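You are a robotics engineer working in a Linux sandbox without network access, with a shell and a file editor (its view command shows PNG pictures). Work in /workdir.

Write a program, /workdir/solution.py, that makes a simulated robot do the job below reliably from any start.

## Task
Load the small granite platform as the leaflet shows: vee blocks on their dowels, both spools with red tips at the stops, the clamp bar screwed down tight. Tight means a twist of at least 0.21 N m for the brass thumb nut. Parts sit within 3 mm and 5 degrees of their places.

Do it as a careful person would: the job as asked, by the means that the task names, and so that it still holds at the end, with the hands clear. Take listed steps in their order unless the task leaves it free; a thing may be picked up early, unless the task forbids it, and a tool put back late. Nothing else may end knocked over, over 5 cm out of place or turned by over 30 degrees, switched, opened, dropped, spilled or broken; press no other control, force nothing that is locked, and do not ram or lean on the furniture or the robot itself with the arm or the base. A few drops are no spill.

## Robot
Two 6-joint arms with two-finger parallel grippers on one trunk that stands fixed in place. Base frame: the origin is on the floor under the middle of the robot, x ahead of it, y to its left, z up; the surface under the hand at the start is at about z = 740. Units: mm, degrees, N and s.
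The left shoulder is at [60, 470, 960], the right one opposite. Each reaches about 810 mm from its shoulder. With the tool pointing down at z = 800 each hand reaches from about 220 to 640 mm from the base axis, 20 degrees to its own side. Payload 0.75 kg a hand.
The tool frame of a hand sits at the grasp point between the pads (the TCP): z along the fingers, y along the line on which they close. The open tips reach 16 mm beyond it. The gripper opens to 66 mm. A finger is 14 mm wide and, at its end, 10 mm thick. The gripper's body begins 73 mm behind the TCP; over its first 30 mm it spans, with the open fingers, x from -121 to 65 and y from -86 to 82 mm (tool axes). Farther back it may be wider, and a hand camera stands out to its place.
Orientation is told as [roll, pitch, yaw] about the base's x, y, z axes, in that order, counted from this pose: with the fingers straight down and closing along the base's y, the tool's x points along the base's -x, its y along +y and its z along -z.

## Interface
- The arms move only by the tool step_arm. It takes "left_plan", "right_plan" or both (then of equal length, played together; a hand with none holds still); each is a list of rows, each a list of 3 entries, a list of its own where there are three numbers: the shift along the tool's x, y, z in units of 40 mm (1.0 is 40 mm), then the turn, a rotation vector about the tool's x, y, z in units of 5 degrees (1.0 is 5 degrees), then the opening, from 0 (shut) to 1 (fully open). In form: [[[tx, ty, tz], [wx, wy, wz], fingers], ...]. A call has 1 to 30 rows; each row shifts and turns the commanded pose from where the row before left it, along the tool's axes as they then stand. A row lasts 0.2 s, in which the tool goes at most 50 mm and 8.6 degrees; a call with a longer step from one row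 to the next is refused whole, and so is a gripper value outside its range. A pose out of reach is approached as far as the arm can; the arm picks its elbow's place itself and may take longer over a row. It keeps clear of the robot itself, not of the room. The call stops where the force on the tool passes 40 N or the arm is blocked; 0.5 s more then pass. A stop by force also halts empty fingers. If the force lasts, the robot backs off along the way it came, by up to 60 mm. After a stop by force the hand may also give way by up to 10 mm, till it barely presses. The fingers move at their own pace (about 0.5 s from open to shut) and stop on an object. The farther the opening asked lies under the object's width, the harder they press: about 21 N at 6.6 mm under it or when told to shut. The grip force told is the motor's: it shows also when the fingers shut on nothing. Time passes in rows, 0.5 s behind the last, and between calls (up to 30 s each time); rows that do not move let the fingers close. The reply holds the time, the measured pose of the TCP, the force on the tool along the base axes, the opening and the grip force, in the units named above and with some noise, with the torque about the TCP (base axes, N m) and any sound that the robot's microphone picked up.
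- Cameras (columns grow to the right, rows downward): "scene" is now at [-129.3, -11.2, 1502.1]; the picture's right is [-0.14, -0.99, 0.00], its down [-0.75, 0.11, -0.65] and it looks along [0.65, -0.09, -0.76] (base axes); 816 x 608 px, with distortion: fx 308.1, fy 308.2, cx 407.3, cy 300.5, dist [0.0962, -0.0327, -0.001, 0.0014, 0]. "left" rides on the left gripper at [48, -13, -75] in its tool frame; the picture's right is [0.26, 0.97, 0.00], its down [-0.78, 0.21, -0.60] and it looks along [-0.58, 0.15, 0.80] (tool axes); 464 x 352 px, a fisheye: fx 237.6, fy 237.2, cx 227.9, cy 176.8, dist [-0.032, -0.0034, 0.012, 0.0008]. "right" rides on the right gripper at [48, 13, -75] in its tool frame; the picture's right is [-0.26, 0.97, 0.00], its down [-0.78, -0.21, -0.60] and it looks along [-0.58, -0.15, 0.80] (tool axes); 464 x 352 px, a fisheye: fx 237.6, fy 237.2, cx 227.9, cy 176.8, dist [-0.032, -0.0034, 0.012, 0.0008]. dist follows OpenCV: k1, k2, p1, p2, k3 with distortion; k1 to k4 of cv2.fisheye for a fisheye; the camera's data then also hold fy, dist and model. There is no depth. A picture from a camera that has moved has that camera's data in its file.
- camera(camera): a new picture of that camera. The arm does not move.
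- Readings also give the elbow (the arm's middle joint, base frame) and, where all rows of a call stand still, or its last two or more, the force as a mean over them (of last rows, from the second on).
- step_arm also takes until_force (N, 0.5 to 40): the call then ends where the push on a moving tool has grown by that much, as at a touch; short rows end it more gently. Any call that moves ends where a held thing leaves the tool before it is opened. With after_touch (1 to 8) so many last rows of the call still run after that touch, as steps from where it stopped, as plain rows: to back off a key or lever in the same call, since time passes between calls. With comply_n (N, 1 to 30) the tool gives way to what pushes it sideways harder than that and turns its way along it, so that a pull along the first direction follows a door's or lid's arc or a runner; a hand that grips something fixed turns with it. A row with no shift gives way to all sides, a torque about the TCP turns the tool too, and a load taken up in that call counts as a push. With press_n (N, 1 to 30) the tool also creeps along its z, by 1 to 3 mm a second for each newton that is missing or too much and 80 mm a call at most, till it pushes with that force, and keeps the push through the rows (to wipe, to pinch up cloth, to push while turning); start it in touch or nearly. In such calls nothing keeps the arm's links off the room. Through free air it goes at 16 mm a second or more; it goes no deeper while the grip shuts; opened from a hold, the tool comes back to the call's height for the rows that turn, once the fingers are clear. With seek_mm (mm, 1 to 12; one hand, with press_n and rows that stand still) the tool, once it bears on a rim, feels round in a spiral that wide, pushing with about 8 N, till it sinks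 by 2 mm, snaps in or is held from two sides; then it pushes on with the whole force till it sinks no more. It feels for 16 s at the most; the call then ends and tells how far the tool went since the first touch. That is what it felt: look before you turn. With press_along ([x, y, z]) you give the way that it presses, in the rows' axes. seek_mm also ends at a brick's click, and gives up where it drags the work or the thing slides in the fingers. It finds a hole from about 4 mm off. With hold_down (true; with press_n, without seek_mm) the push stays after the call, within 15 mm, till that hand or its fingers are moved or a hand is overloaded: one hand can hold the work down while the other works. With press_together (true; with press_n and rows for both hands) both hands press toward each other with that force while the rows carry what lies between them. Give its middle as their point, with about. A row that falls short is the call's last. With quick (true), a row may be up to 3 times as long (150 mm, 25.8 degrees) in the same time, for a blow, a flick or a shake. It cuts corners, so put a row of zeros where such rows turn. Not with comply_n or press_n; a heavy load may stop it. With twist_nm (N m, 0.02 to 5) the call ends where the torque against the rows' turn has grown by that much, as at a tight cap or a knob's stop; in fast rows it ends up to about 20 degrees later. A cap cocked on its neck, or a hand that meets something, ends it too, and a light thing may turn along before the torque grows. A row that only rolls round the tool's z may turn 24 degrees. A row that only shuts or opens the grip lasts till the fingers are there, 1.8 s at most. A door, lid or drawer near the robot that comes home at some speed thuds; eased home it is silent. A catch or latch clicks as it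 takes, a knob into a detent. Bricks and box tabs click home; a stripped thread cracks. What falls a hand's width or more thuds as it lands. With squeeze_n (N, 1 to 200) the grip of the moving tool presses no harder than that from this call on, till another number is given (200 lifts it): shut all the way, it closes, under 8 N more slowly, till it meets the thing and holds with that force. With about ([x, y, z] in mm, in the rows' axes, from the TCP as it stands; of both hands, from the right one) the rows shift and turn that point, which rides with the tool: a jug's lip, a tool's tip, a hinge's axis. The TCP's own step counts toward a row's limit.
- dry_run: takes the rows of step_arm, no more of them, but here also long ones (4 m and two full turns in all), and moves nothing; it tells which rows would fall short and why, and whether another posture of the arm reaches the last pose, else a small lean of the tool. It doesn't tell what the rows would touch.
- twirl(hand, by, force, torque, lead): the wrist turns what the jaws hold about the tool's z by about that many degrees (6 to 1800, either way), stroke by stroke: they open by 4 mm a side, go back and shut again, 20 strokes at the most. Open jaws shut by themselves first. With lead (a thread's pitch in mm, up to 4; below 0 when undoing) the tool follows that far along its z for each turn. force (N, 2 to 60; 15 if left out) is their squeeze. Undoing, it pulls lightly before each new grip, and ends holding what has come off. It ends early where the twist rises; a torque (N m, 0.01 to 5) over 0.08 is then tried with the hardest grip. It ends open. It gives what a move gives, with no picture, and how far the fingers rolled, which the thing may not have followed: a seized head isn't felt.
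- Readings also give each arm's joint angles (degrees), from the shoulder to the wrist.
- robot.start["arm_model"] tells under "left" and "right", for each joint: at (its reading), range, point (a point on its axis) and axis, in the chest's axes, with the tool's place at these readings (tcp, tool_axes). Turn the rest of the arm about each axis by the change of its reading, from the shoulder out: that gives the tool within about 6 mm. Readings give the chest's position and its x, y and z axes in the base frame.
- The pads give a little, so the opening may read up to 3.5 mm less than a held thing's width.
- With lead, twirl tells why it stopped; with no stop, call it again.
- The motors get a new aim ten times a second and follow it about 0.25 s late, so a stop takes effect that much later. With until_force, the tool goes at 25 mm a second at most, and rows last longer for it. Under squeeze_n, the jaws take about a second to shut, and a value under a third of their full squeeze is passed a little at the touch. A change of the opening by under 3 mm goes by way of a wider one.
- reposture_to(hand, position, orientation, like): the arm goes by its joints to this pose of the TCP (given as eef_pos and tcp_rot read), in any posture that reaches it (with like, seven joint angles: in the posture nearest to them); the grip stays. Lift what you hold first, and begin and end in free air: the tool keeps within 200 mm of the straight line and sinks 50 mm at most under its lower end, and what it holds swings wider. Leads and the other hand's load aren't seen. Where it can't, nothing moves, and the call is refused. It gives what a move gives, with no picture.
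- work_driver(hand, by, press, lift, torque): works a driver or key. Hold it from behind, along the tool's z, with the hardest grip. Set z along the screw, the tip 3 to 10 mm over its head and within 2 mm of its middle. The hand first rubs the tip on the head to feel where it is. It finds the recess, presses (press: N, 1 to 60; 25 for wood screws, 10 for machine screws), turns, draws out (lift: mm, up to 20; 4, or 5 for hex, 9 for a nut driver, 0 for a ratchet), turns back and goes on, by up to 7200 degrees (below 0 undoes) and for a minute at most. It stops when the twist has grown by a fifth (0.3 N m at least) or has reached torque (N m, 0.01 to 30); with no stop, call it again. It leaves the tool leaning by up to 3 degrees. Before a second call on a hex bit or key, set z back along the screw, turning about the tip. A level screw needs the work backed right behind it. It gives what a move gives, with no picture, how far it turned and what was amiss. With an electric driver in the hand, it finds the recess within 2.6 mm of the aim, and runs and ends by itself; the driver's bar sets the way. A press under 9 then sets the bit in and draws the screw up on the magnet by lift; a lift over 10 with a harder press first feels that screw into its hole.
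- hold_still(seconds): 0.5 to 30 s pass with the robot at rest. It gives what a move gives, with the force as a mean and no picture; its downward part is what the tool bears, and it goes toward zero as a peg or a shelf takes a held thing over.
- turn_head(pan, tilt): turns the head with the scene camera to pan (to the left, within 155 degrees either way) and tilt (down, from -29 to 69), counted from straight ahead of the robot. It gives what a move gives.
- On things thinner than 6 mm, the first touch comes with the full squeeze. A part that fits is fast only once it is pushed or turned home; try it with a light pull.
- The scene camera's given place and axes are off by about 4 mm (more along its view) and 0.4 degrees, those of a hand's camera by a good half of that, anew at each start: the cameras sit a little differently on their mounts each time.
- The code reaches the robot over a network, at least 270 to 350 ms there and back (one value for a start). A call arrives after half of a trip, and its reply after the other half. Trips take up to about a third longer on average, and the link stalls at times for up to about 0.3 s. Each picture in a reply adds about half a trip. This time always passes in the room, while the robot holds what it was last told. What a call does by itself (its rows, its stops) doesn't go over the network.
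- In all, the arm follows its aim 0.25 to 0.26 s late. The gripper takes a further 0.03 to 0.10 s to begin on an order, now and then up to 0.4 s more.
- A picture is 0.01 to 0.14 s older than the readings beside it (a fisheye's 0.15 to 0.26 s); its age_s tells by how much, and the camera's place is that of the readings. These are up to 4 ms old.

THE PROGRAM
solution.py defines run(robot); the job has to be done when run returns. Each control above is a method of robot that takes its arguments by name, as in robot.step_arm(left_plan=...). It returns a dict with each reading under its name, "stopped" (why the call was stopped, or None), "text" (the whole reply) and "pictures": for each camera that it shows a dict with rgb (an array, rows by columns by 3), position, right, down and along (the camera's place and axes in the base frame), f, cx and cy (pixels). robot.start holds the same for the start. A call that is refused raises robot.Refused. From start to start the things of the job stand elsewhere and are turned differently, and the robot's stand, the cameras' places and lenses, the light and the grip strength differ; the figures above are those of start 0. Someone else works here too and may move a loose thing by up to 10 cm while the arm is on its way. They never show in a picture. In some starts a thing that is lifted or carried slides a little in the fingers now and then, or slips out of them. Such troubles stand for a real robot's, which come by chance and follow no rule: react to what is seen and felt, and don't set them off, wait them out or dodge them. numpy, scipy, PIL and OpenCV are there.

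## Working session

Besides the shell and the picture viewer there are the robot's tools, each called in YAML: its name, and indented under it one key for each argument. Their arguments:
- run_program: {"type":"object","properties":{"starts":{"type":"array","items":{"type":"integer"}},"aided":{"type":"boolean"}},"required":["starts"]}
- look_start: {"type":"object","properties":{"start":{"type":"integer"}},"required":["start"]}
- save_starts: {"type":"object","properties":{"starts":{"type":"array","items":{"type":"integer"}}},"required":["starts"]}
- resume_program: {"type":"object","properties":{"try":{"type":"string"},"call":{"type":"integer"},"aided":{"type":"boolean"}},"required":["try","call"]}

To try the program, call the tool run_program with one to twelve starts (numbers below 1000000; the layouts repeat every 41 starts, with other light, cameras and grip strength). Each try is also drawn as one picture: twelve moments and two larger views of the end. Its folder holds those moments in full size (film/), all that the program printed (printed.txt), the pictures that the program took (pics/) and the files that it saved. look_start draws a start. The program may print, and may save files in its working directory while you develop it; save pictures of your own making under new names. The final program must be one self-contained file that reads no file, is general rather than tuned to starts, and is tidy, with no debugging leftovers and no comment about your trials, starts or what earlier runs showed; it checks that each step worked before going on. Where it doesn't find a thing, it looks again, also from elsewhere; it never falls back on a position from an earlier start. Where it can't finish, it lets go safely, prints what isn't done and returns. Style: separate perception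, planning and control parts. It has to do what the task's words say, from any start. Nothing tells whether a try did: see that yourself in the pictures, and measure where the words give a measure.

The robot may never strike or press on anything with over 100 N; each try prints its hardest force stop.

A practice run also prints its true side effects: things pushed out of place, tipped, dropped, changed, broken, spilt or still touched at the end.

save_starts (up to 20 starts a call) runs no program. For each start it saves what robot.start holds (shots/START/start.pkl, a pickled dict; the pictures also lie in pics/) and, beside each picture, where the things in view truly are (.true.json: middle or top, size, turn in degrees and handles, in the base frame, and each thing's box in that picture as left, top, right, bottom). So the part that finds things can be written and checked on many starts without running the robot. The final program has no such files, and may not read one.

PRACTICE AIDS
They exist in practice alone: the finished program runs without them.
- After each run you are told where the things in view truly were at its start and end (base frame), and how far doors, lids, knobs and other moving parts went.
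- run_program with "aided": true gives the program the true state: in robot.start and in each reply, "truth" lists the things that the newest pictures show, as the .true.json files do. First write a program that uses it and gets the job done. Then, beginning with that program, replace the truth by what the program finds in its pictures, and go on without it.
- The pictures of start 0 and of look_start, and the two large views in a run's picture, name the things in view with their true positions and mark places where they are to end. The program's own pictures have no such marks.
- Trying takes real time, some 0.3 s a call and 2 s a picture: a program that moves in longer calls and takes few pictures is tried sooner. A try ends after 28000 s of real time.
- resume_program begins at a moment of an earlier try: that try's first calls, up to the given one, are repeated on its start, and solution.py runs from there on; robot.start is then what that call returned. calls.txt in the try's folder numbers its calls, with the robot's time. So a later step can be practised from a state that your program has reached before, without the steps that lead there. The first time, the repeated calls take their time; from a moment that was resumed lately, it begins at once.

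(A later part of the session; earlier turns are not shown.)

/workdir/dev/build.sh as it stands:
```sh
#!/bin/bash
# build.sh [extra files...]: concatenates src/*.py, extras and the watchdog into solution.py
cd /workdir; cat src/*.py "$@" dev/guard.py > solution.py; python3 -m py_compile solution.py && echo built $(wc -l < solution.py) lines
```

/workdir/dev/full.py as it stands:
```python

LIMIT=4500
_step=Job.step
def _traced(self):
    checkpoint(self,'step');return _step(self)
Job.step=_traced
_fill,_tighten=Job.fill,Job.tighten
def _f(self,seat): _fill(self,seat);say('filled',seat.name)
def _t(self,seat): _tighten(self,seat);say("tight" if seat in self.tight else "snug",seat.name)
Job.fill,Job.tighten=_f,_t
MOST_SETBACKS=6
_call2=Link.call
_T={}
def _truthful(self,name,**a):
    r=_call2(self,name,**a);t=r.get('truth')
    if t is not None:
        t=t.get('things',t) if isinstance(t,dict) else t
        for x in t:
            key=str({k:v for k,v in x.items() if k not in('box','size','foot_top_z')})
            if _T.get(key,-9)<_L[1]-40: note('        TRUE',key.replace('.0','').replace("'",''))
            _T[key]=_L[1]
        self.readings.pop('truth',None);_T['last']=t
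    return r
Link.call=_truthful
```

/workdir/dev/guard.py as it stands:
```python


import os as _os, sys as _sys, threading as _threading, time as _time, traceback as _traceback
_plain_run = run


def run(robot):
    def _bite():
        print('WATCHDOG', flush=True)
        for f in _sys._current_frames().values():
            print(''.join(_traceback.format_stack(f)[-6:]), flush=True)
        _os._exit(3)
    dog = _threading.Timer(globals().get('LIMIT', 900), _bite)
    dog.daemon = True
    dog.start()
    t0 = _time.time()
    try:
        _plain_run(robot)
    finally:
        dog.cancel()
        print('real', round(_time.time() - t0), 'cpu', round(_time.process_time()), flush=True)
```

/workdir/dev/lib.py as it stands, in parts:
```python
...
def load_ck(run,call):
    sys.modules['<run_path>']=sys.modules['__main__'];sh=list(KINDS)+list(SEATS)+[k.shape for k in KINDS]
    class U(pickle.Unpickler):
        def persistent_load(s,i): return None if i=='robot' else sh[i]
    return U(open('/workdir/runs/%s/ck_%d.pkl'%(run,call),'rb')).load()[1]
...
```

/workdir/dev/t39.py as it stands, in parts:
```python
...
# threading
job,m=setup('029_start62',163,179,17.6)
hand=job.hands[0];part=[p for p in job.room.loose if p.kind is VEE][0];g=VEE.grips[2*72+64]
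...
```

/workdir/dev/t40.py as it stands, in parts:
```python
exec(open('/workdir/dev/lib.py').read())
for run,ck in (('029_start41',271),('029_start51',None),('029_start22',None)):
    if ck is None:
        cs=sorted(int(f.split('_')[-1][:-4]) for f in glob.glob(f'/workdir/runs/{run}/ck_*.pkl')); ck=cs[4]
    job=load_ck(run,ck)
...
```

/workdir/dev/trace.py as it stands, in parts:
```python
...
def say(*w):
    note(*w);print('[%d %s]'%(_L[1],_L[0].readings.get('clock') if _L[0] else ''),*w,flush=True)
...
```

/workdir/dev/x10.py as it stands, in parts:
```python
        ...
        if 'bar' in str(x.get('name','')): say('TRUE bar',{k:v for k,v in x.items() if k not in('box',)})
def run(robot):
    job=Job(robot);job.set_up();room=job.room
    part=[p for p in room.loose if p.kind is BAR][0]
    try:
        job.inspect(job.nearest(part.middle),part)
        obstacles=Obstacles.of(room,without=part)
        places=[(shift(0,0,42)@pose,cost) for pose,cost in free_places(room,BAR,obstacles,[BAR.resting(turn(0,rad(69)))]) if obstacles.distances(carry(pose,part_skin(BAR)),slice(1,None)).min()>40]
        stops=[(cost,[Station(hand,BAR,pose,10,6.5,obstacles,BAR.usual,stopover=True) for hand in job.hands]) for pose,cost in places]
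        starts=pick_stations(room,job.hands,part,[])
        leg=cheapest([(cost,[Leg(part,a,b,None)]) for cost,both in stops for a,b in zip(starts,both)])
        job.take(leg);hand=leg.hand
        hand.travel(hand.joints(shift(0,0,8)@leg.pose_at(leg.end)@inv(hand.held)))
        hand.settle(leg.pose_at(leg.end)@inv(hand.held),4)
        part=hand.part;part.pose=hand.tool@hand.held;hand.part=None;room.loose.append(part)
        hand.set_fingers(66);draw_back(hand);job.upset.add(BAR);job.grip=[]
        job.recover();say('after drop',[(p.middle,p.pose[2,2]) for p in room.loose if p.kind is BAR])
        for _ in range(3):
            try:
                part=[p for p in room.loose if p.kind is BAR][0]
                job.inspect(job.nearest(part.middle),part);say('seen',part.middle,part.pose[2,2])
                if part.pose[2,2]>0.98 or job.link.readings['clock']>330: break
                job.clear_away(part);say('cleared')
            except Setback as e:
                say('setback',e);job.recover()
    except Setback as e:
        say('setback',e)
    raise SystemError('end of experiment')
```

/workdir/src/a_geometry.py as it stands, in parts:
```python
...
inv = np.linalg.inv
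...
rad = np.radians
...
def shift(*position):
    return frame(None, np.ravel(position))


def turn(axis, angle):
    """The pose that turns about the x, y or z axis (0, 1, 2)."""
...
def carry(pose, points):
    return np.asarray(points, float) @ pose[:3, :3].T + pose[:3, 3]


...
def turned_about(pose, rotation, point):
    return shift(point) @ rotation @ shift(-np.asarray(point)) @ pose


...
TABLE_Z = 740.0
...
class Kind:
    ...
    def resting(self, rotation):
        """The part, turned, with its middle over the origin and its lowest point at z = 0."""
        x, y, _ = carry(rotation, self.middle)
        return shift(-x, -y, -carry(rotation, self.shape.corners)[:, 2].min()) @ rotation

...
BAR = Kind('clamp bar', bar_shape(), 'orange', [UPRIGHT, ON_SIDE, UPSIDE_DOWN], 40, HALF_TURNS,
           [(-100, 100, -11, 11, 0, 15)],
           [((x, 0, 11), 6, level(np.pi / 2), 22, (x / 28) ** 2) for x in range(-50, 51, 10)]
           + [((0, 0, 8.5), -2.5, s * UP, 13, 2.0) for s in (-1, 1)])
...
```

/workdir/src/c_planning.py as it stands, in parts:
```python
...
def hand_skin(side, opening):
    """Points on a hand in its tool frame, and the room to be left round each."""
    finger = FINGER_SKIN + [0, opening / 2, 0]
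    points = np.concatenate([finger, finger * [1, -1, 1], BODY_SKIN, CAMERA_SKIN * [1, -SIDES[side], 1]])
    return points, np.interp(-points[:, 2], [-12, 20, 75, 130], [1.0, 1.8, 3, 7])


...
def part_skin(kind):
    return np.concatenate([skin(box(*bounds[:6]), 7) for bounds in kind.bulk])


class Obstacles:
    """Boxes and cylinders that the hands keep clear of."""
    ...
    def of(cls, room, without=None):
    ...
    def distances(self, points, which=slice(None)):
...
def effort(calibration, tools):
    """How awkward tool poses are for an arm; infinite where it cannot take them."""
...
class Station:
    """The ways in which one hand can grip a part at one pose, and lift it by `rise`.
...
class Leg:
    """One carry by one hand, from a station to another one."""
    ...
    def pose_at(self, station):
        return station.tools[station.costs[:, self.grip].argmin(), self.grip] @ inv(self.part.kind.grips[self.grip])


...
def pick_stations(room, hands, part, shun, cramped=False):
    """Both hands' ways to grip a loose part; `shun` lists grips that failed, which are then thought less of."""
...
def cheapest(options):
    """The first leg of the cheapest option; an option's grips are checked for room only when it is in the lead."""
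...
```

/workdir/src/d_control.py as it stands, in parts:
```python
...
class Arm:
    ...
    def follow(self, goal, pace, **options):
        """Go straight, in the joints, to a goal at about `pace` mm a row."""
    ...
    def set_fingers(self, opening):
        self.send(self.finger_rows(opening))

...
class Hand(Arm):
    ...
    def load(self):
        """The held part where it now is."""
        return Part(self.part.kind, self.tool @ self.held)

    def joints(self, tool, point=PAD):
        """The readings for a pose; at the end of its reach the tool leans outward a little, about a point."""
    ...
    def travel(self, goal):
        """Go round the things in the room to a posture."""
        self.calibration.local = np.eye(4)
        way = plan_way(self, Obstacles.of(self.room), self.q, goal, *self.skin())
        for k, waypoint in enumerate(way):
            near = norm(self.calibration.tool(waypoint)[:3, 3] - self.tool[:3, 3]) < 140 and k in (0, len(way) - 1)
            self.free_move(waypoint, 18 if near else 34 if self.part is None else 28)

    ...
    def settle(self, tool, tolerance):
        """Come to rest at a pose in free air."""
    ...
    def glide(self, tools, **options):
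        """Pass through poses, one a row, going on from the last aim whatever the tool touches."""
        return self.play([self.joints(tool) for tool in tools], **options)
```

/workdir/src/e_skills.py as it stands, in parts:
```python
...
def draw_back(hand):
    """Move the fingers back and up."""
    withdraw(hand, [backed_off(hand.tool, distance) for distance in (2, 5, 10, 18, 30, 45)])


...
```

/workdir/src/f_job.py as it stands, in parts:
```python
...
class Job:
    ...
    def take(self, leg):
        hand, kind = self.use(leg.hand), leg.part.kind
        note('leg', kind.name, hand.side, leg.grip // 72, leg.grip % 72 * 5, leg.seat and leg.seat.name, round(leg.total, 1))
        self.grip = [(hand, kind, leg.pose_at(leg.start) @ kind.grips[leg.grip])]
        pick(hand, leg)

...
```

View /workdir/pics/m.png

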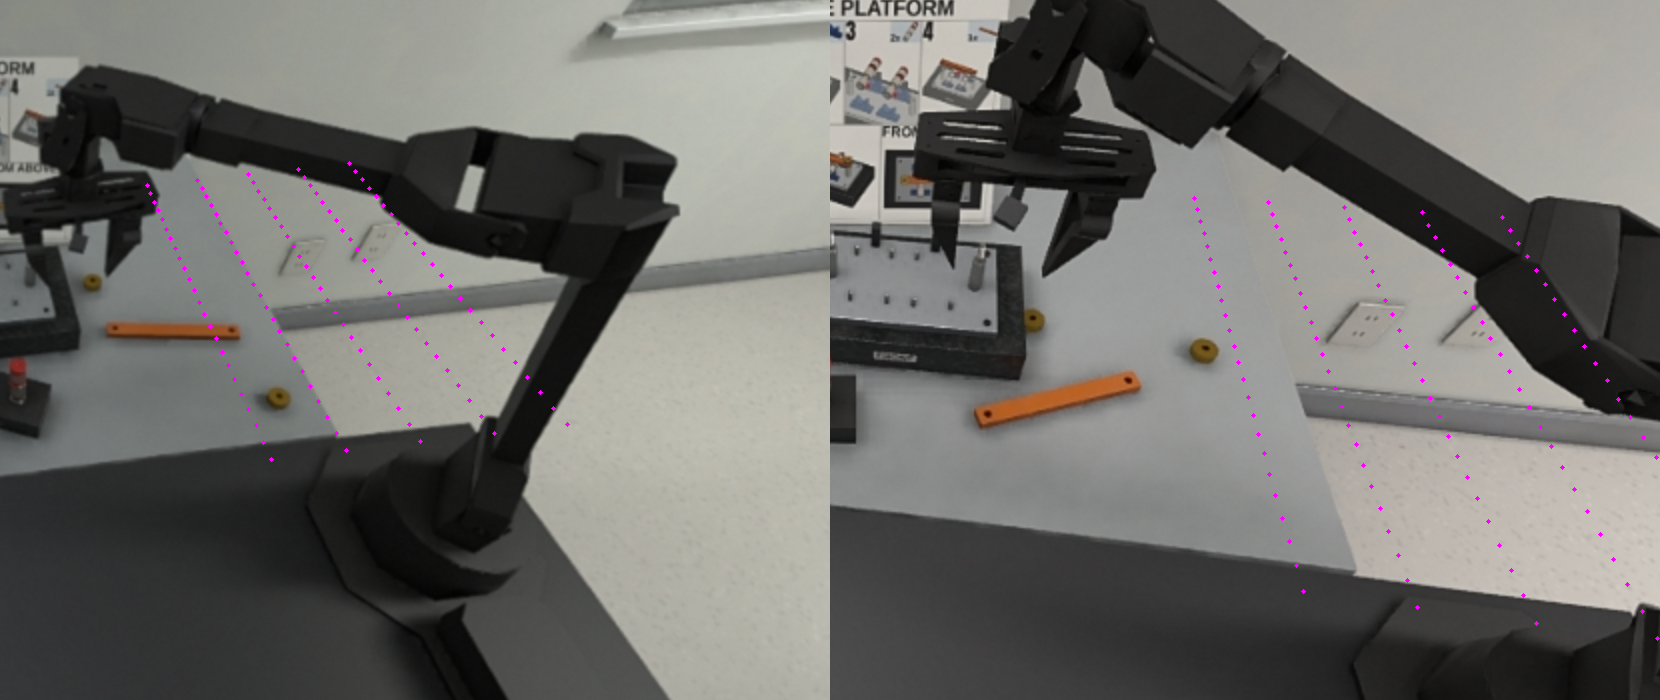

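```bash
cd /workdir; python3 - <<'E'
s=open('dev/x10.py').read()
i=s.index("        obstacles=Obstacles.of(room,without=part)");j=s.index("        part=hand.part;")
s=s[:i]+"""        leg=_edge_leg(job,part)
        job.take(leg);hand=leg.hand
        hand.travel(hand.joints(shift(0,0,8)@leg.pose_at(leg.end)@inv(hand.held)))
        hand.settle(leg.pose_at(leg.end)@inv(hand.held),4)
        hand.follow(hand.joints(shift(0,0,-50)@leg.pose_at(leg.end)@inv(hand.held)),6)
"""+s[j:]
s=s.replace("hand.set_fingers(66);draw_back(hand);","hand.set_fingers(32);t=hand.tool;hand.glide([t@shift(0,0,-d) for d in (3,6,10,15,22,30)]);hand.follow(hand.joints(shift(0,0,90)@hand.tool),10);")
s=s.replace("def run(robot):","""def _edge_leg(job,part):
    room=job.room;obstacles=Obstacles.of(room,without=part);y=room.platform[1,3]-465+44
    poses=[shift(x,y,TABLE_Z)@turn(2,yaw)@BAR.resting(turn(0,rad(70))) for x in range(360,620,20) for yaw in (0,np.pi)]
    poses=[shift(0,0,55)@p for p in poses if obstacles.distances(carry(p,part_skin(BAR)),slice(1,None)).min()>25 and p[1,2]<0]
    stops=[[Station(hand,BAR,pose,5,6.5,obstacles,BAR.usual,stopover=True) for hand in job.hands] for pose in poses]
    starts=pick_stations(room,job.hands,part,[])
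    return cheapest([(0,[Leg(part,a,b,None)]) for both in stops for a,b in zip(starts,both)])
def run(robot):""")
open('dev/x10.py','w').write(s)
exec(open('/workdir/dev/lib.py').read())
exec(s[s.index('def _edge_leg'):s.index('def run')])
for run in ('029_start41','029_start51','029_start50','029_start54','029_start62','029_start22','029_start42'):
    cs=sorted(int(f.split('_')[-1][:-4]) for f in glob.glob(f'/workdir/runs/{run}/ck_*.pkl'))
    job=load_ck(run,cs[0]);room=job.room
    part=[p for p in room.loose if p.kind is BAR][0]
    leg=_edge_leg(job,part)
    if leg is None: print(run,None);continue
    tool=leg.pose_at(leg.end)@BAR.grips[leg.grip]
    print(run,leg.total,leg.hand.side,tool[:3,2],tool[:3,3],effort(leg.hand.calibration,shift(0,0,-50)@tool),effort(leg.hand.calibration,shift(0,0,-50)@tool@shift(0,0,-30)))
E
dev/build.sh dev/trace.py dev/full.py dev/x10.py
```

```text
029_start41 3.180117051021415 right [ 0.    0.94 -0.34] [ 443.4  -472.95  811.1 ] 1.972881920247308 1.9680816491993536
029_start51 3.180117051021415 right [ 0.    0.94 -0.34] [ 363.4  -329.07  811.1 ] 1.9599999999999997 1.9599999999999997
029_start50 3.1801170510212824 right [ 0.    0.94 -0.34] [ 363.4  -374.59  811.1 ] 1.9599999999999997 1.9599999999999997
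029_start54 3.1801170510213277 right [ 0.    0.94 -0.34] [ 363.4  -425.23  811.1 ] 1.9599999999999997 1.9599999999999997
029_start62 3.737791739241775 right [ 0.26  0.91 -0.33] [ 594.28 -468.78  810.69] 2.59286693903481 2.4970740489114958
029_start22 None
029_start42 3.4714858257219663 right [ 0.    0.94 -0.34] [ 556.6  -475.59  811.1 ] 6.197771612219892 7.956600029974414
built 2688 lines
```

run_program:
  starts: [0,6,41,51,50,54]
  aided: true

```text
start 0: the program crashed; ended at 63 s after 23 calls; force stops 0; side effects: none; picture: runs/032_start0/film.png
truly, at the start (base frame, mm): blue vee block middle [349.0, 316.0, 755.0], turned 57.0 degrees; blue vee block middle [305.0, 144.0, 755.0], turned 158.0 degrees; blue vee block middle [477.0, 176.0, 755.0], turned -23.0 degrees; blue vee block middle [378.0, 89.0, 755.0], turned 134.0 degrees; red-tipped spool middle [347.0, -19.0, 803.0], turned -115.0 degrees; red-tipped spool middle [318.0, -83.0, 803.0], turned -115.0 degrees; orange clamp bar middle [418.0, -339.0, 747.0], turned 81.0 degrees; brass thumb nut middle [282.0, -447.0, 748.0], turned 137.0 degrees; brass thumb nut middle [534.0, -240.0, 748.0], turned 51.0 degrees; twin spool pallet middle [332.0, -51.0, 757.0], turned -115.0 degrees
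truly, at the end (base frame, mm): blue vee block middle [349.0, 316.0, 755.0], turned 57.0 degrees; blue vee block middle [305.0, 144.0, 755.0], turned 158.0 degrees; blue vee block middle [477.0, 176.0, 755.0], turned -23.0 degrees; blue vee block middle [378.0, 89.0, 755.0], turned 134.0 degrees; red-tipped spool middle [347.0, -19.0, 803.0], turned -115.0 degrees; red-tipped spool middle [318.0, -83.0, 803.0], turned -115.0 degrees; orange clamp bar middle [351.0, -360.0, 747.0], turned 74.0 degrees; brass thumb nut middle [282.0, -447.0, 748.0], turned 137.0 degrees; brass thumb nut middle [534.0, -240.0, 748.0], turned 51.0 degrees; twin spool pallet middle [332.0, -51.0, 757.0], turned -115.0 degrees; new element middle [375.0, 730.0, 771.0], turned -90.0 degrees
[23 62.5] setback the clamp bar is not where it was
real 64 cpu 14
Traceback (most recent call last):
  File "solution.py", line 2685, in run
    _plain_run(robot)
    ~~~~~~~~~~^^^^^^^
  File "solution.py", line 2667, in run
    raise SystemError('end of experiment')
SystemError: end of experiment

start 6: the program crashed; ended at 90 s after 42 calls; force stops 0; side effects: none; picture: runs/032_start6/film.png
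truly, at the start (base frame, mm): blue vee block middle [442.0, 337.0, 755.0], turned -88.0 degrees; blue vee block middle [262.0, 362.0, 755.0], turned 73.0 degrees; blue vee block middle [329.0, 347.0, 755.0], turned 176.0 degrees; blue vee block middle [316.0, 282.0, 755.0], turned 121.0 degrees; red-tipped spool middle [324.0, 159.0, 803.0], turned -84.0 degrees; red-tipped spool middle [331.0, 89.0, 803.0], turned -84.0 degrees; orange clamp bar middle [383.0, -182.0, 747.0], turned -68.0 degrees; brass thumb nut middle [497.0, -158.0, 748.0], turned -143.0 degrees; brass thumb nut middle [474.0, -359.0, 748.0], turned -145.0 degrees; twin spool pallet middle [328.0, 124.0, 757.0], turned -84.0 degrees
truly, at the end (base frame, mm): blue vee block middle [442.0, 337.0, 755.0], turned -88.0 degrees; blue vee block middle [262.0, 362.0, 755.0], turned 73.0 degrees; blue vee block middle [329.0, 347.0, 755.0], turned 176.0 degrees; blue vee block middle [316.0, 282.0, 755.0], turned 121.0 degrees; red-tipped spool middle [324.0, 159.0, 803.0], turned -84.0 degrees; red-tipped spool middle [331.0, 89.0, 803.0], turned -84.0 degrees; orange clamp bar middle [353.0, -396.0, 747.0], turned 0.0 degrees; brass thumb nut middle [497.0, -158.0, 748.0], turned -143.0 degrees; brass thumb nut middle [474.0, -359.0, 748.0], turned -145.0 degrees; twin spool pallet middle [328.0, 124.0, 757.0], turned -84.0 degrees; new element middle [375.0, 780.0, 771.0], turned -90.0 degrees
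[40 86.3] after drop [(array([ 360. , -392.7,  747.5]), np.float64(1.0))]
[42 89.9] seen [ 360.6 -391.7  748.6] 0.9999795034176726
real 98 cpu 15
Traceback (most recent call last):
  File "solution.py", line 2685, in run
    _plain_run(robot)
    ~~~~~~~~~~^^^^^^^
  File "solution.py", line 2667, in run
    raise SystemError('end of experiment')
SystemError: end of experiment

start 41: the program crashed; ended at 95 s after 40 calls; force stops 0; side effects: none; picture: runs/032_start41/film.png
truly, at the start (base frame, mm): blue vee block middle [349.0, 316.0, 755.0], turned 57.0 degrees; blue vee block middle [305.0, 144.0, 755.0], turned 158.0 degrees; blue vee block middle [477.0, 176.0, 755.0], turned -23.0 degrees; blue vee block middle [378.0, 89.0, 755.0], turned 134.0 degrees; red-tipped spool middle [347.0, -19.0, 803.0], turned -115.0 degrees; red-tipped spool middle [318.0, -83.0, 803.0], turned -115.0 degrees; orange clamp bar middle [418.0, -339.0, 747.0], turned 81.0 degrees; brass thumb nut middle [282.0, -447.0, 748.0], turned 137.0 degrees; brass thumb nut middle [534.0, -240.0, 748.0], turned 51.0 degrees; twin spool pallet middle [332.0, -51.0, 757.0], turned -115.0 degrees
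truly, at the end (base frame, mm): blue vee block middle [349.0, 316.0, 755.0], turned 57.0 degrees; blue vee block middle [305.0, 144.0, 755.0], turned 158.0 degrees; blue vee block middle [477.0, 176.0, 755.0], turned -23.0 degrees; blue vee block middle [378.0, 89.0, 755.0], turned 134.0 degrees; red-tipped spool middle [347.0, -19.0, 803.0], turned -115.0 degrees; red-tipped spool middle [318.0, -83.0, 803.0], turned -115.0 degrees; orange clamp bar middle [395.0, -390.0, 747.0], turned -23.0 degrees; brass thumb nut middle [282.0, -447.0, 748.0], turned 137.0 degrees; brass thumb nut middle [534.0, -240.0, 748.0], turned 51.0 degrees; twin spool pallet middle [332.0, -51.0, 757.0], turned -115.0 degrees; new element middle [375.0, 730.0, 771.0], turned -90.0 degrees
[38 91.1] after drop [(array([ 399.1, -388.2,  747.5]), np.float64(1.0))]
[40 94.7] seen [ 402.1 -390.5  748.3] 0.9998898291479444
real 108 cpu 19
Traceback (most recent call last):
  File "solution.py", line 2685, in run
    _plain_run(robot)
    ~~~~~~~~~~^^^^^^^
  File "solution.py", line 2667, in run
    raise SystemError('end of experiment')
SystemError: end of experiment

start 51: the program crashed; ended at 92 s after 40 calls; force stops 0; side effects: none; picture: runs/032_start51/film.png
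truly, at the start (base frame, mm): blue vee block middle [332.0, 280.0, 755.0], turned 42.0 degrees; blue vee block middle [415.0, 309.0, 755.0], turned 88.0 degrees; blue vee block middle [375.0, 432.0, 755.0], turned -12.0 degrees; blue vee block middle [473.0, 316.0, 755.0], turned -54.0 degrees; red-tipped spool middle [341.0, 127.0, 803.0], turned -75.0 degrees; red-tipped spool middle [358.0, 59.0, 803.0], turned -75.0 degrees; orange clamp bar middle [337.0, -136.0, 747.0], turned -66.0 degrees; brass thumb nut middle [444.0, -84.0, 748.0], turned 175.0 degrees; brass thumb nut middle [592.0, -127.0, 748.0], turned -23.0 degrees; twin spool pallet middle [350.0, 93.0, 757.0], turned -75.0 degrees
truly, at the end (base frame, mm): blue vee block middle [332.0, 280.0, 755.0], turned 42.0 degrees; blue vee block middle [415.0, 309.0, 755.0], turned 88.0 degrees; blue vee block middle [375.0, 432.0, 755.0], turned -12.0 degrees; blue vee block middle [473.0, 316.0, 755.0], turned -54.0 degrees; red-tipped spool middle [341.0, 127.0, 803.0], turned -75.0 degrees; red-tipped spool middle [358.0, 59.0, 803.0], turned -75.0 degrees; orange clamp bar middle [361.0, -302.0, 747.0], turned 180.0 degrees; brass thumb nut middle [444.0, -84.0, 748.0], turned 175.0 degrees; brass thumb nut middle [592.0, -127.0, 748.0], turned -23.0 degrees; twin spool pallet middle [350.0, 93.0, 757.0], turned -75.0 degrees
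[38 87.8] after drop [(array([ 361.1, -308.3,  747.5]), np.float64(1.0))]
[40 91.9] seen [ 360.9 -307.5  748.1] 0.9999996340599423
real 108 cpu 20
Traceback (most recent call last):
  File "solution.py", line 2685, in run
    _plain_run(robot)
    ~~~~~~~~~~^^^^^^^
  File "solution.py", line 2667, in run
    raise SystemError('end of experiment')
SystemError: end of experiment

start 50: the program crashed; ended at 88 s after 40 calls; force stops 0; side effects: none; picture: runs/032_start50/film.png
truly, at the start (base frame, mm): blue vee block middle [493.0, 352.0, 755.0], turned 73.0 degrees; blue vee block middle [398.0, 241.0, 755.0], turned 46.0 degrees; blue vee block middle [444.0, 477.0, 755.0], turned 137.0 degrees; blue vee block middle [614.0, 312.0, 755.0], turned 86.0 degrees; red-tipped spool middle [398.0, 151.0, 803.0], turned -76.0 degrees; red-tipped spool middle [415.0, 83.0, 803.0], turned -76.0 degrees; orange clamp bar middle [465.0, -287.0, 747.0], turned -102.0 degrees; brass thumb nut middle [435.0, -38.0, 748.0], turned 43.0 degrees; brass thumb nut middle [618.0, -330.0, 748.0], turned 118.0 degrees; twin spool pallet middle [406.0, 117.0, 757.0], turned -76.0 degrees
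truly, at the end (base frame, mm): blue vee block middle [493.0, 352.0, 755.0], turned 73.0 degrees; blue vee block middle [398.0, 241.0, 755.0], turned 46.0 degrees; blue vee block middle [444.0, 477.0, 755.0], turned 137.0 degrees; blue vee block middle [614.0, 312.0, 755.0], turned 86.0 degrees; red-tipped spool middle [398.0, 151.0, 803.0], turned -76.0 degrees; red-tipped spool middle [415.0, 83.0, 803.0], turned -76.0 degrees; orange clamp bar middle [356.0, -350.0, 747.0], turned 180.0 degrees; brass thumb nut middle [435.0, -38.0, 748.0], turned 43.0 degrees; brass thumb nut middle [618.0, -330.0, 748.0], turned 118.0 degrees; twin spool pallet middle [406.0, 117.0, 757.0], turned -76.0 degrees
[38 83.8] after drop [(array([ 361.5, -355. ,  747.5]), np.float64(1.0))]
[40 87.5] seen [ 356.4 -350.5  748.1] 0.999999807255209
real 97 cpu 19
Traceback (most recent call last):
  File "solution.py", line 2685, in run
    _plain_run(robot)
    ~~~~~~~~~~^^^^^^^
  File "solution.py", line 2667, in run
    raise SystemError('end of experiment')
SystemError: end of experiment

start 54: the program crashed; ended at 95 s after 40 calls; force stops 0; side effects: none; picture: runs/032_start54/film.png
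truly, at the start (base frame, mm): blue vee block middle [399.0, 402.0, 755.0], turned -42.0 degrees; blue vee block middle [331.0, 227.0, 755.0], turned -9.0 degrees; blue vee block middle [593.0, 192.0, 755.0], turned 104.0 degrees; blue vee block middle [494.0, 235.0, 755.0], turned 46.0 degrees; red-tipped spool middle [379.0, 64.0, 803.0], turned -88.0 degrees; red-tipped spool middle [382.0, -6.0, 803.0], turned -88.0 degrees; orange clamp bar middle [471.0, -288.0, 747.0], turned -104.0 degrees; brass thumb nut middle [428.0, -130.0, 748.0], turned -40.0 degrees; brass thumb nut middle [382.0, -202.0, 748.0], turned 174.0 degrees; twin spool pallet middle [381.0, 29.0, 757.0], turned -88.0 degrees
truly, at the end (base frame, mm): blue vee block middle [399.0, 402.0, 755.0], turned -42.0 degrees; blue vee block middle [331.0, 227.0, 755.0], turned -9.0 degrees; blue vee block middle [593.0, 192.0, 755.0], turned 104.0 degrees; blue vee block middle [494.0, 235.0, 755.0], turned 46.0 degrees; red-tipped spool middle [379.0, 64.0, 803.0], turned -88.0 degrees; red-tipped spool middle [382.0, -6.0, 803.0], turned -88.0 degrees; orange clamp bar middle [361.0, -403.0, 747.0], turned -169.0 degrees; brass thumb nut middle [428.0, -130.0, 748.0], turned -40.0 degrees; brass thumb nut middle [382.0, -202.0, 748.0], turned 174.0 degrees; twin spool pallet middle [381.0, 29.0, 757.0], turned -88.0 degrees; new element middle [425.0, 780.0, 771.0], turned -90.0 degrees
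[38 90.5] after drop [(array([ 356.2, -405.7,  747.5]), np.float64(1.0))]
[40 94.1] seen [ 360.9 -405.3  747.6] 0.9999405303295034
real 108 cpu 18
Traceback (most recent call last):
  File "solution.py", line 2685, in run
    _plain_run(robot)
    ~~~~~~~~~~^^^^^^^
  File "solution.py", line 2667, in run
    raise SystemError('end of experiment')
SystemError: end of experiment
```

```bash
cd /workdir; python3 - <<'E'
s=open('dev/x10.py').read()
a="        hand.follow(hand.joints(shift(0,0,-50)@leg.pose_at(leg.end)@inv(hand.held)),6)\n"
s=s.replace(a,"""        mid=hand.load.middle;extra=22+8*(int(robot.start['left_eef_pos'][0]*10)%3);edge=room.platform[1,3]-465
        t=shift(0,-10,25)@turned_about(hand.tool,turn(0,rad(extra)),mid);say('extra',extra,t[:3,2])
        hand.follow(hand.joints(t),10)
        pts=carry(t,hand_skin(hand.side,30)[0]);low=pts[pts[:,1]>edge-3,2].min()
        hand.follow(hand.joints(shift(0,0,TABLE_Z+2-low)@t),8);say('height',hand.load.bottom-TABLE_Z)
""")
s=s.replace("hand.set_fingers(32);t=hand.tool;hand.glide([t@shift(0,0,-d) for d in (3,6,10,15,22,30)]);","hand.set_fingers(29);t=hand.tool;hand.follow(hand.joints(shift(0,-42,0)@t),46);hand.follow(hand.joints(shift(0,0,60)@turned_about(hand.tool,turn(0,-rad(extra)),hand.tool[:3,3])),10);")
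s=s.replace("hand.follow(hand.joints(shift(0,0,90)@hand.tool),10);","hand.follow(hand.joints(shift(0,0,40)@hand.tool),15);")
open('dev/x10.py','w').write(s)
E
dev/build.sh dev/trace.py dev/full.py dev/x10.py; grep -c . runs/030_start103/calls.txt; cat runs/030_start103/printed.txt
```

```text
built 2692 lines
998
setback: the vee block is not where it was
setback: the left hand stopped: stopped in row 7 (left hand): the held thing left the tool; the commanded pose is now the measured one
setback: the right hand stopped: stopped in row 7 (right hand): the held thing left the tool; the commanded pose is now the measured one
setback: the clamp bar does not get to its seat
setback: the clamp bar does not get to its seat
setback: the clamp bar does not get to its seat
setback: the clamp bar does not get to its seat
setback: the clamp bar does not get to its seat
setback: the clamp bar does not get to its seat
setback: the clamp bar does not get to its seat
setback: the clamp bar does not get to its seat
setback: the clamp bar does not get to its seat
not done: the clamp bar is not in place; the left thumb nut is not in place; the right thumb nut is not in place
```

run_program:
  starts: [6,41,51,50,54,7]
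  aided: true

```text
start 6: the program crashed; ended at 96 s after 44 calls; force stops 0; side effects: none; picture: runs/033_start6/film.png
truly, at the start (base frame, mm): blue vee block middle [442.0, 337.0, 755.0], turned -88.0 degrees; blue vee block middle [262.0, 362.0, 755.0], turned 73.0 degrees; blue vee block middle [329.0, 347.0, 755.0], turned 176.0 degrees; blue vee block middle [316.0, 282.0, 755.0], turned 121.0 degrees; red-tipped spool middle [324.0, 159.0, 803.0], turned -84.0 degrees; red-tipped spool middle [331.0, 89.0, 803.0], turned -84.0 degrees; orange clamp bar middle [383.0, -182.0, 747.0], turned -68.0 degrees; brass thumb nut middle [497.0, -158.0, 748.0], turned -143.0 degrees; brass thumb nut middle [474.0, -359.0, 748.0], turned -145.0 degrees; twin spool pallet middle [328.0, 124.0, 757.0], turned -84.0 degrees
truly, at the end (base frame, mm): blue vee block middle [442.0, 337.0, 755.0], turned -88.0 degrees; blue vee block middle [262.0, 362.0, 755.0], turned 73.0 degrees; blue vee block middle [329.0, 347.0, 755.0], turned 176.0 degrees; blue vee block middle [316.0, 282.0, 755.0], turned 121.0 degrees; red-tipped spool middle [324.0, 159.0, 803.0], turned -84.0 degrees; red-tipped spool middle [331.0, 89.0, 803.0], turned -84.0 degrees; orange clamp bar middle [337.0, -405.0, 747.0], turned 30.0 degrees; brass thumb nut middle [497.0, -158.0, 748.0], turned -143.0 degrees; brass thumb nut middle [474.0, -359.0, 748.0], turned -145.0 degrees; twin spool pallet middle [328.0, 124.0, 757.0], turned -84.0 degrees; new element middle [375.0, 780.0, 771.0], turned -90.0 degrees
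[34 73.9] extra 38 [0.  1.  0.3]
[36 80.0] height 43.88456662160252
[42 91.3] after drop [(array([ 341.4, -402.3,  747.5]), np.float64(1.0))]
[44 95.0] seen [ 346.6 -401.3  748.1] 0.9999844953170283
real 99 cpu 13
Traceback (most recent call last):
  File "solution.py", line 2689, in run
    _plain_run(robot)
    ~~~~~~~~~~^^^^^^^
  File "solution.py", line 2671, in run
    raise SystemError('end of experiment')
SystemError: end of experiment

start 41: the program crashed; ended at 64 s after 23 calls; force stops 0; side effects: none; picture: runs/033_start41/film.png
truly, at the start (base frame, mm): blue vee block middle [349.0, 316.0, 755.0], turned 57.0 degrees; blue vee block middle [305.0, 144.0, 755.0], turned 158.0 degrees; blue vee block middle [477.0, 176.0, 755.0], turned -23.0 degrees; blue vee block middle [378.0, 89.0, 755.0], turned 134.0 degrees; red-tipped spool middle [347.0, -19.0, 803.0], turned -115.0 degrees; red-tipped spool middle [318.0, -83.0, 803.0], turned -115.0 degrees; orange clamp bar middle [418.0, -339.0, 747.0], turned 81.0 degrees; brass thumb nut middle [282.0, -447.0, 748.0], turned 137.0 degrees; brass thumb nut middle [534.0, -240.0, 748.0], turned 51.0 degrees; twin spool pallet middle [332.0, -51.0, 757.0], turned -115.0 degrees
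truly, at the end (base frame, mm): blue vee block middle [349.0, 316.0, 755.0], turned 57.0 degrees; blue vee block middle [305.0, 144.0, 755.0], turned 158.0 degrees; blue vee block middle [477.0, 176.0, 755.0], turned -23.0 degrees; blue vee block middle [378.0, 89.0, 755.0], turned 134.0 degrees; red-tipped spool middle [347.0, -19.0, 803.0], turned -115.0 degrees; red-tipped spool middle [318.0, -83.0, 803.0], turned -115.0 degrees; orange clamp bar middle [339.0, -334.0, 747.0], turned 81.0 degrees; brass thumb nut middle [282.0, -447.0, 748.0], turned 137.0 degrees; brass thumb nut middle [534.0, -240.0, 748.0], turned 51.0 degrees; twin spool pallet middle [332.0, -51.0, 757.0], turned -115.0 degrees; new element middle [375.0, 730.0, 771.0], turned -90.0 degrees
[23 63.1] setback the clamp bar is not where it was
real 67 cpu 14
Traceback (most recent call last):
  File "solution.py", line 2689, in run
    _plain_run(robot)
    ~~~~~~~~~~^^^^^^^
  File "solution.py", line 2671, in run
    raise SystemError('end of experiment')
SystemError: end of experiment

start 51: the program crashed; ended at 215 s after 95 calls; force stops 0; side effects: none; picture: runs/033_start51/film.png
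truly, at the start (base frame, mm): blue vee block middle [332.0, 280.0, 755.0], turned 42.0 degrees; blue vee block middle [415.0, 309.0, 755.0], turned 88.0 degrees; blue vee block middle [375.0, 432.0, 755.0], turned -12.0 degrees; blue vee block middle [473.0, 316.0, 755.0], turned -54.0 degrees; red-tipped spool middle [341.0, 127.0, 803.0], turned -75.0 degrees; red-tipped spool middle [358.0, 59.0, 803.0], turned -75.0 degrees; orange clamp bar middle [337.0, -136.0, 747.0], turned -66.0 degrees; brass thumb nut middle [444.0, -84.0, 748.0], turned 175.0 degrees; brass thumb nut middle [592.0, -127.0, 748.0], turned -23.0 degrees; twin spool pallet middle [350.0, 93.0, 757.0], turned -75.0 degrees
truly, at the end (base frame, mm): blue vee block middle [332.0, 280.0, 755.0], turned 42.0 degrees; blue vee block middle [415.0, 309.0, 755.0], turned 88.0 degrees; blue vee block middle [375.0, 432.0, 755.0], turned -12.0 degrees; blue vee block middle [473.0, 316.0, 755.0], turned -54.0 degrees; red-tipped spool middle [341.0, 127.0, 803.0], turned -75.0 degrees; red-tipped spool middle [358.0, 59.0, 803.0], turned -75.0 degrees; orange clamp bar middle [502.0, -214.0, 751.0], turned 176.0 degrees; brass thumb nut middle [444.0, -84.0, 748.0], turned 175.0 degrees; brass thumb nut middle [592.0, -127.0, 748.0], turned -23.0 degrees; twin spool pallet middle [350.0, 93.0, 757.0], turned -75.0 degrees
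[32 77.2] extra 38 [0.  0.9 0.3]
[34 83.5] height 43.79582694677913
[40 95.0] after drop [(array([ 326. , -330.7,  750.8]), np.float64(6.123233995736766e-17))]
[42 98.7] seen [ 322.6 -330.6  750.9] -0.00838904351602435
[63 138.9] cleared
[65 143.6] seen [ 459.6 -180.1  779.9] 0.03679473561570361
[69 161.8] setback the clamp bar is not where it was
[73 173.1] seen [ 456.9 -171.1  750.9] 0.00826361006230109
[95 214.7] cleared
real 223 cpu 48
Traceback (most recent call last):
  File "solution.py", line 2689, in run
    _plain_run(robot)
    ~~~~~~~~~~^^^^^^^
  File "solution.py", line 2671, in run
    raise SystemError('end of experiment')
SystemError: end of experiment

start 50: the program crashed; ended at 94 s after 42 calls; force stops 0; side effects: none; picture: runs/033_start50/film.png
truly, at the start (base frame, mm): blue vee block middle [493.0, 352.0, 755.0], turned 73.0 degrees; blue vee block middle [398.0, 241.0, 755.0], turned 46.0 degrees; blue vee block middle [444.0, 477.0, 755.0], turned 137.0 degrees; blue vee block middle [614.0, 312.0, 755.0], turned 86.0 degrees; red-tipped spool middle [398.0, 151.0, 803.0], turned -76.0 degrees; red-tipped spool middle [415.0, 83.0, 803.0], turned -76.0 degrees; orange clamp bar middle [465.0, -287.0, 747.0], turned -102.0 degrees; brass thumb nut middle [435.0, -38.0, 748.0], turned 43.0 degrees; brass thumb nut middle [618.0, -330.0, 748.0], turned 118.0 degrees; twin spool pallet middle [406.0, 117.0, 757.0], turned -76.0 degrees
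truly, at the end (base frame, mm): blue vee block middle [493.0, 352.0, 755.0], turned 73.0 degrees; blue vee block middle [398.0, 241.0, 755.0], turned 46.0 degrees; blue vee block middle [444.0, 477.0, 755.0], turned 137.0 degrees; blue vee block middle [614.0, 312.0, 755.0], turned 86.0 degrees; red-tipped spool middle [398.0, 151.0, 803.0], turned -76.0 degrees; red-tipped spool middle [415.0, 83.0, 803.0], turned -76.0 degrees; orange clamp bar middle [361.0, -387.0, 747.0], turned -167.0 degrees; brass thumb nut middle [435.0, -38.0, 748.0], turned 43.0 degrees; brass thumb nut middle [618.0, -330.0, 748.0], turned 118.0 degrees; twin spool pallet middle [406.0, 117.0, 757.0], turned -76.0 degrees
[32 72.2] extra 30 [0.  1.  0.2]
[34 78.2] height 30.632318378298237
[40 89.0] after drop [(array([ 367.5, -388.8,  747.5]), np.float64(1.0))]
[42 92.9] seen [ 360.6 -387.9  747.8] 0.9999314579972519
real 101 cpu 20
Traceback (most recent call last):
  File "solution.py", line 2689, in run
    _plain_run(robot)
    ~~~~~~~~~~^^^^^^^
  File "solution.py", line 2671, in run
    raise SystemError('end of experiment')
SystemError: end of experiment

start 54: the program crashed; ended at 202 s after 90 calls; force stops 0; side effects: none; picture: runs/033_start54/film.png
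truly, at the start (base frame, mm): blue vee block middle [399.0, 402.0, 755.0], turned -42.0 degrees; blue vee block middle [331.0, 227.0, 755.0], turned -9.0 degrees; blue vee block middle [593.0, 192.0, 755.0], turned 104.0 degrees; blue vee block middle [494.0, 235.0, 755.0], turned 46.0 degrees; red-tipped spool middle [379.0, 64.0, 803.0], turned -88.0 degrees; red-tipped spool middle [382.0, -6.0, 803.0], turned -88.0 degrees; orange clamp bar middle [471.0, -288.0, 747.0], turned -104.0 degrees; brass thumb nut middle [428.0, -130.0, 748.0], turned -40.0 degrees; brass thumb nut middle [382.0, -202.0, 748.0], turned 174.0 degrees; twin spool pallet middle [381.0, 29.0, 757.0], turned -88.0 degrees
truly, at the end (base frame, mm): blue vee block middle [399.0, 402.0, 755.0], turned -42.0 degrees; blue vee block middle [331.0, 227.0, 755.0], turned -9.0 degrees; blue vee block middle [593.0, 192.0, 755.0], turned 104.0 degrees; blue vee block middle [494.0, 235.0, 755.0], turned 46.0 degrees; red-tipped spool middle [379.0, 64.0, 803.0], turned -88.0 degrees; red-tipped spool middle [382.0, -6.0, 803.0], turned -88.0 degrees; orange clamp bar middle [464.0, -260.0, 747.0], turned -150.0 degrees; brass thumb nut middle [428.0, -130.0, 748.0], turned -40.0 degrees; brass thumb nut middle [382.0, -202.0, 748.0], turned 174.0 degrees; twin spool pallet middle [381.0, 29.0, 757.0], turned -88.0 degrees; leaflet middle [770.0, -115.0, 873.0], turned -85.0 degrees
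[32 76.3] extra 30 [-0.   1.   0.2]
[34 82.4] height 29.58205653290338
[40 93.1] after drop [(array([ 360.9, -449.5,  750.8]), np.float64(6.123233995736766e-17))]
[42 96.8] seen [ 361.9 -450.2  751.3] -0.05348761270913557
[63 139.5] cleared
[66 150.1] seen [ 466.8 -315.6  753.9] 0.19929470565559868
[87 190.5] cleared
[90 201.4] seen [ 461.9 -263.5  747.9] 0.9998243735813427
real 205 cpu 43
Traceback (most recent call last):
  File "solution.py", line 2689, in run
    _plain_run(robot)
    ~~~~~~~~~~^^^^^^^
  File "solution.py", line 2671, in run
    raise SystemError('end of experiment')
SystemError: end of experiment

start 7: the program crashed; ended at 52 s after 21 calls; force stops 0; side effects: none; picture: runs/033_start7/film.png
truly, at the start (base frame, mm): blue vee block middle [429.0, 411.0, 755.0], turned -32.0 degrees; blue vee block middle [357.0, 315.0, 755.0], turned 158.0 degrees; blue vee block middle [587.0, 483.0, 755.0], turned 111.0 degrees; blue vee block middle [466.0, 316.0, 755.0], turned 25.0 degrees; red-tipped spool middle [333.0, 110.0, 803.0], turned -84.0 degrees; red-tipped spool middle [341.0, 40.0, 803.0], turned -84.0 degrees; orange clamp bar middle [422.0, 47.0, 747.0], turned 96.0 degrees; brass thumb nut middle [586.0, -127.0, 748.0], turned -28.0 degrees; brass thumb nut middle [427.0, -219.0, 748.0], turned 26.0 degrees; twin spool pallet middle [337.0, 75.0, 757.0], turned -84.0 degrees
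truly, at the end (base frame, mm): blue vee block middle [429.0, 411.0, 755.0], turned -32.0 degrees; blue vee block middle [357.0, 315.0, 755.0], turned 158.0 degrees; blue vee block middle [466.0, 316.0, 755.0], turned 25.0 degrees; red-tipped spool middle [333.0, 110.0, 803.0], turned -84.0 degrees; red-tipped spool middle [341.0, 40.0, 803.0], turned -84.0 degrees; orange clamp bar middle [422.0, 47.0, 747.0], turned 96.0 degrees; brass thumb nut middle [586.0, -127.0, 748.0], turned -28.0 degrees; brass thumb nut middle [427.0, -219.0, 748.0], turned 26.0 degrees; twin spool pallet middle [337.0, 75.0, 757.0], turned -84.0 degrees; leaflet middle [745.0, 183.0, 873.0], turned -86.0 degrees
real 53 cpu 10
Traceback (most recent call last):
  File "solution.py", line 2689, in run
    _plain_run(robot)
    ~~~~~~~~~~^^^^^^^
  File "solution.py", line 2650, in run
    job.take(leg);hand=leg.hand
    ~~~~~~~~^^^^^
  File "solution.py", line 2379, in take
    hand, kind = self.use(leg.hand), leg.part.kind
                          ^^^^^^^^
AttributeError: 'NoneType' object has no attribute 'hand'
```

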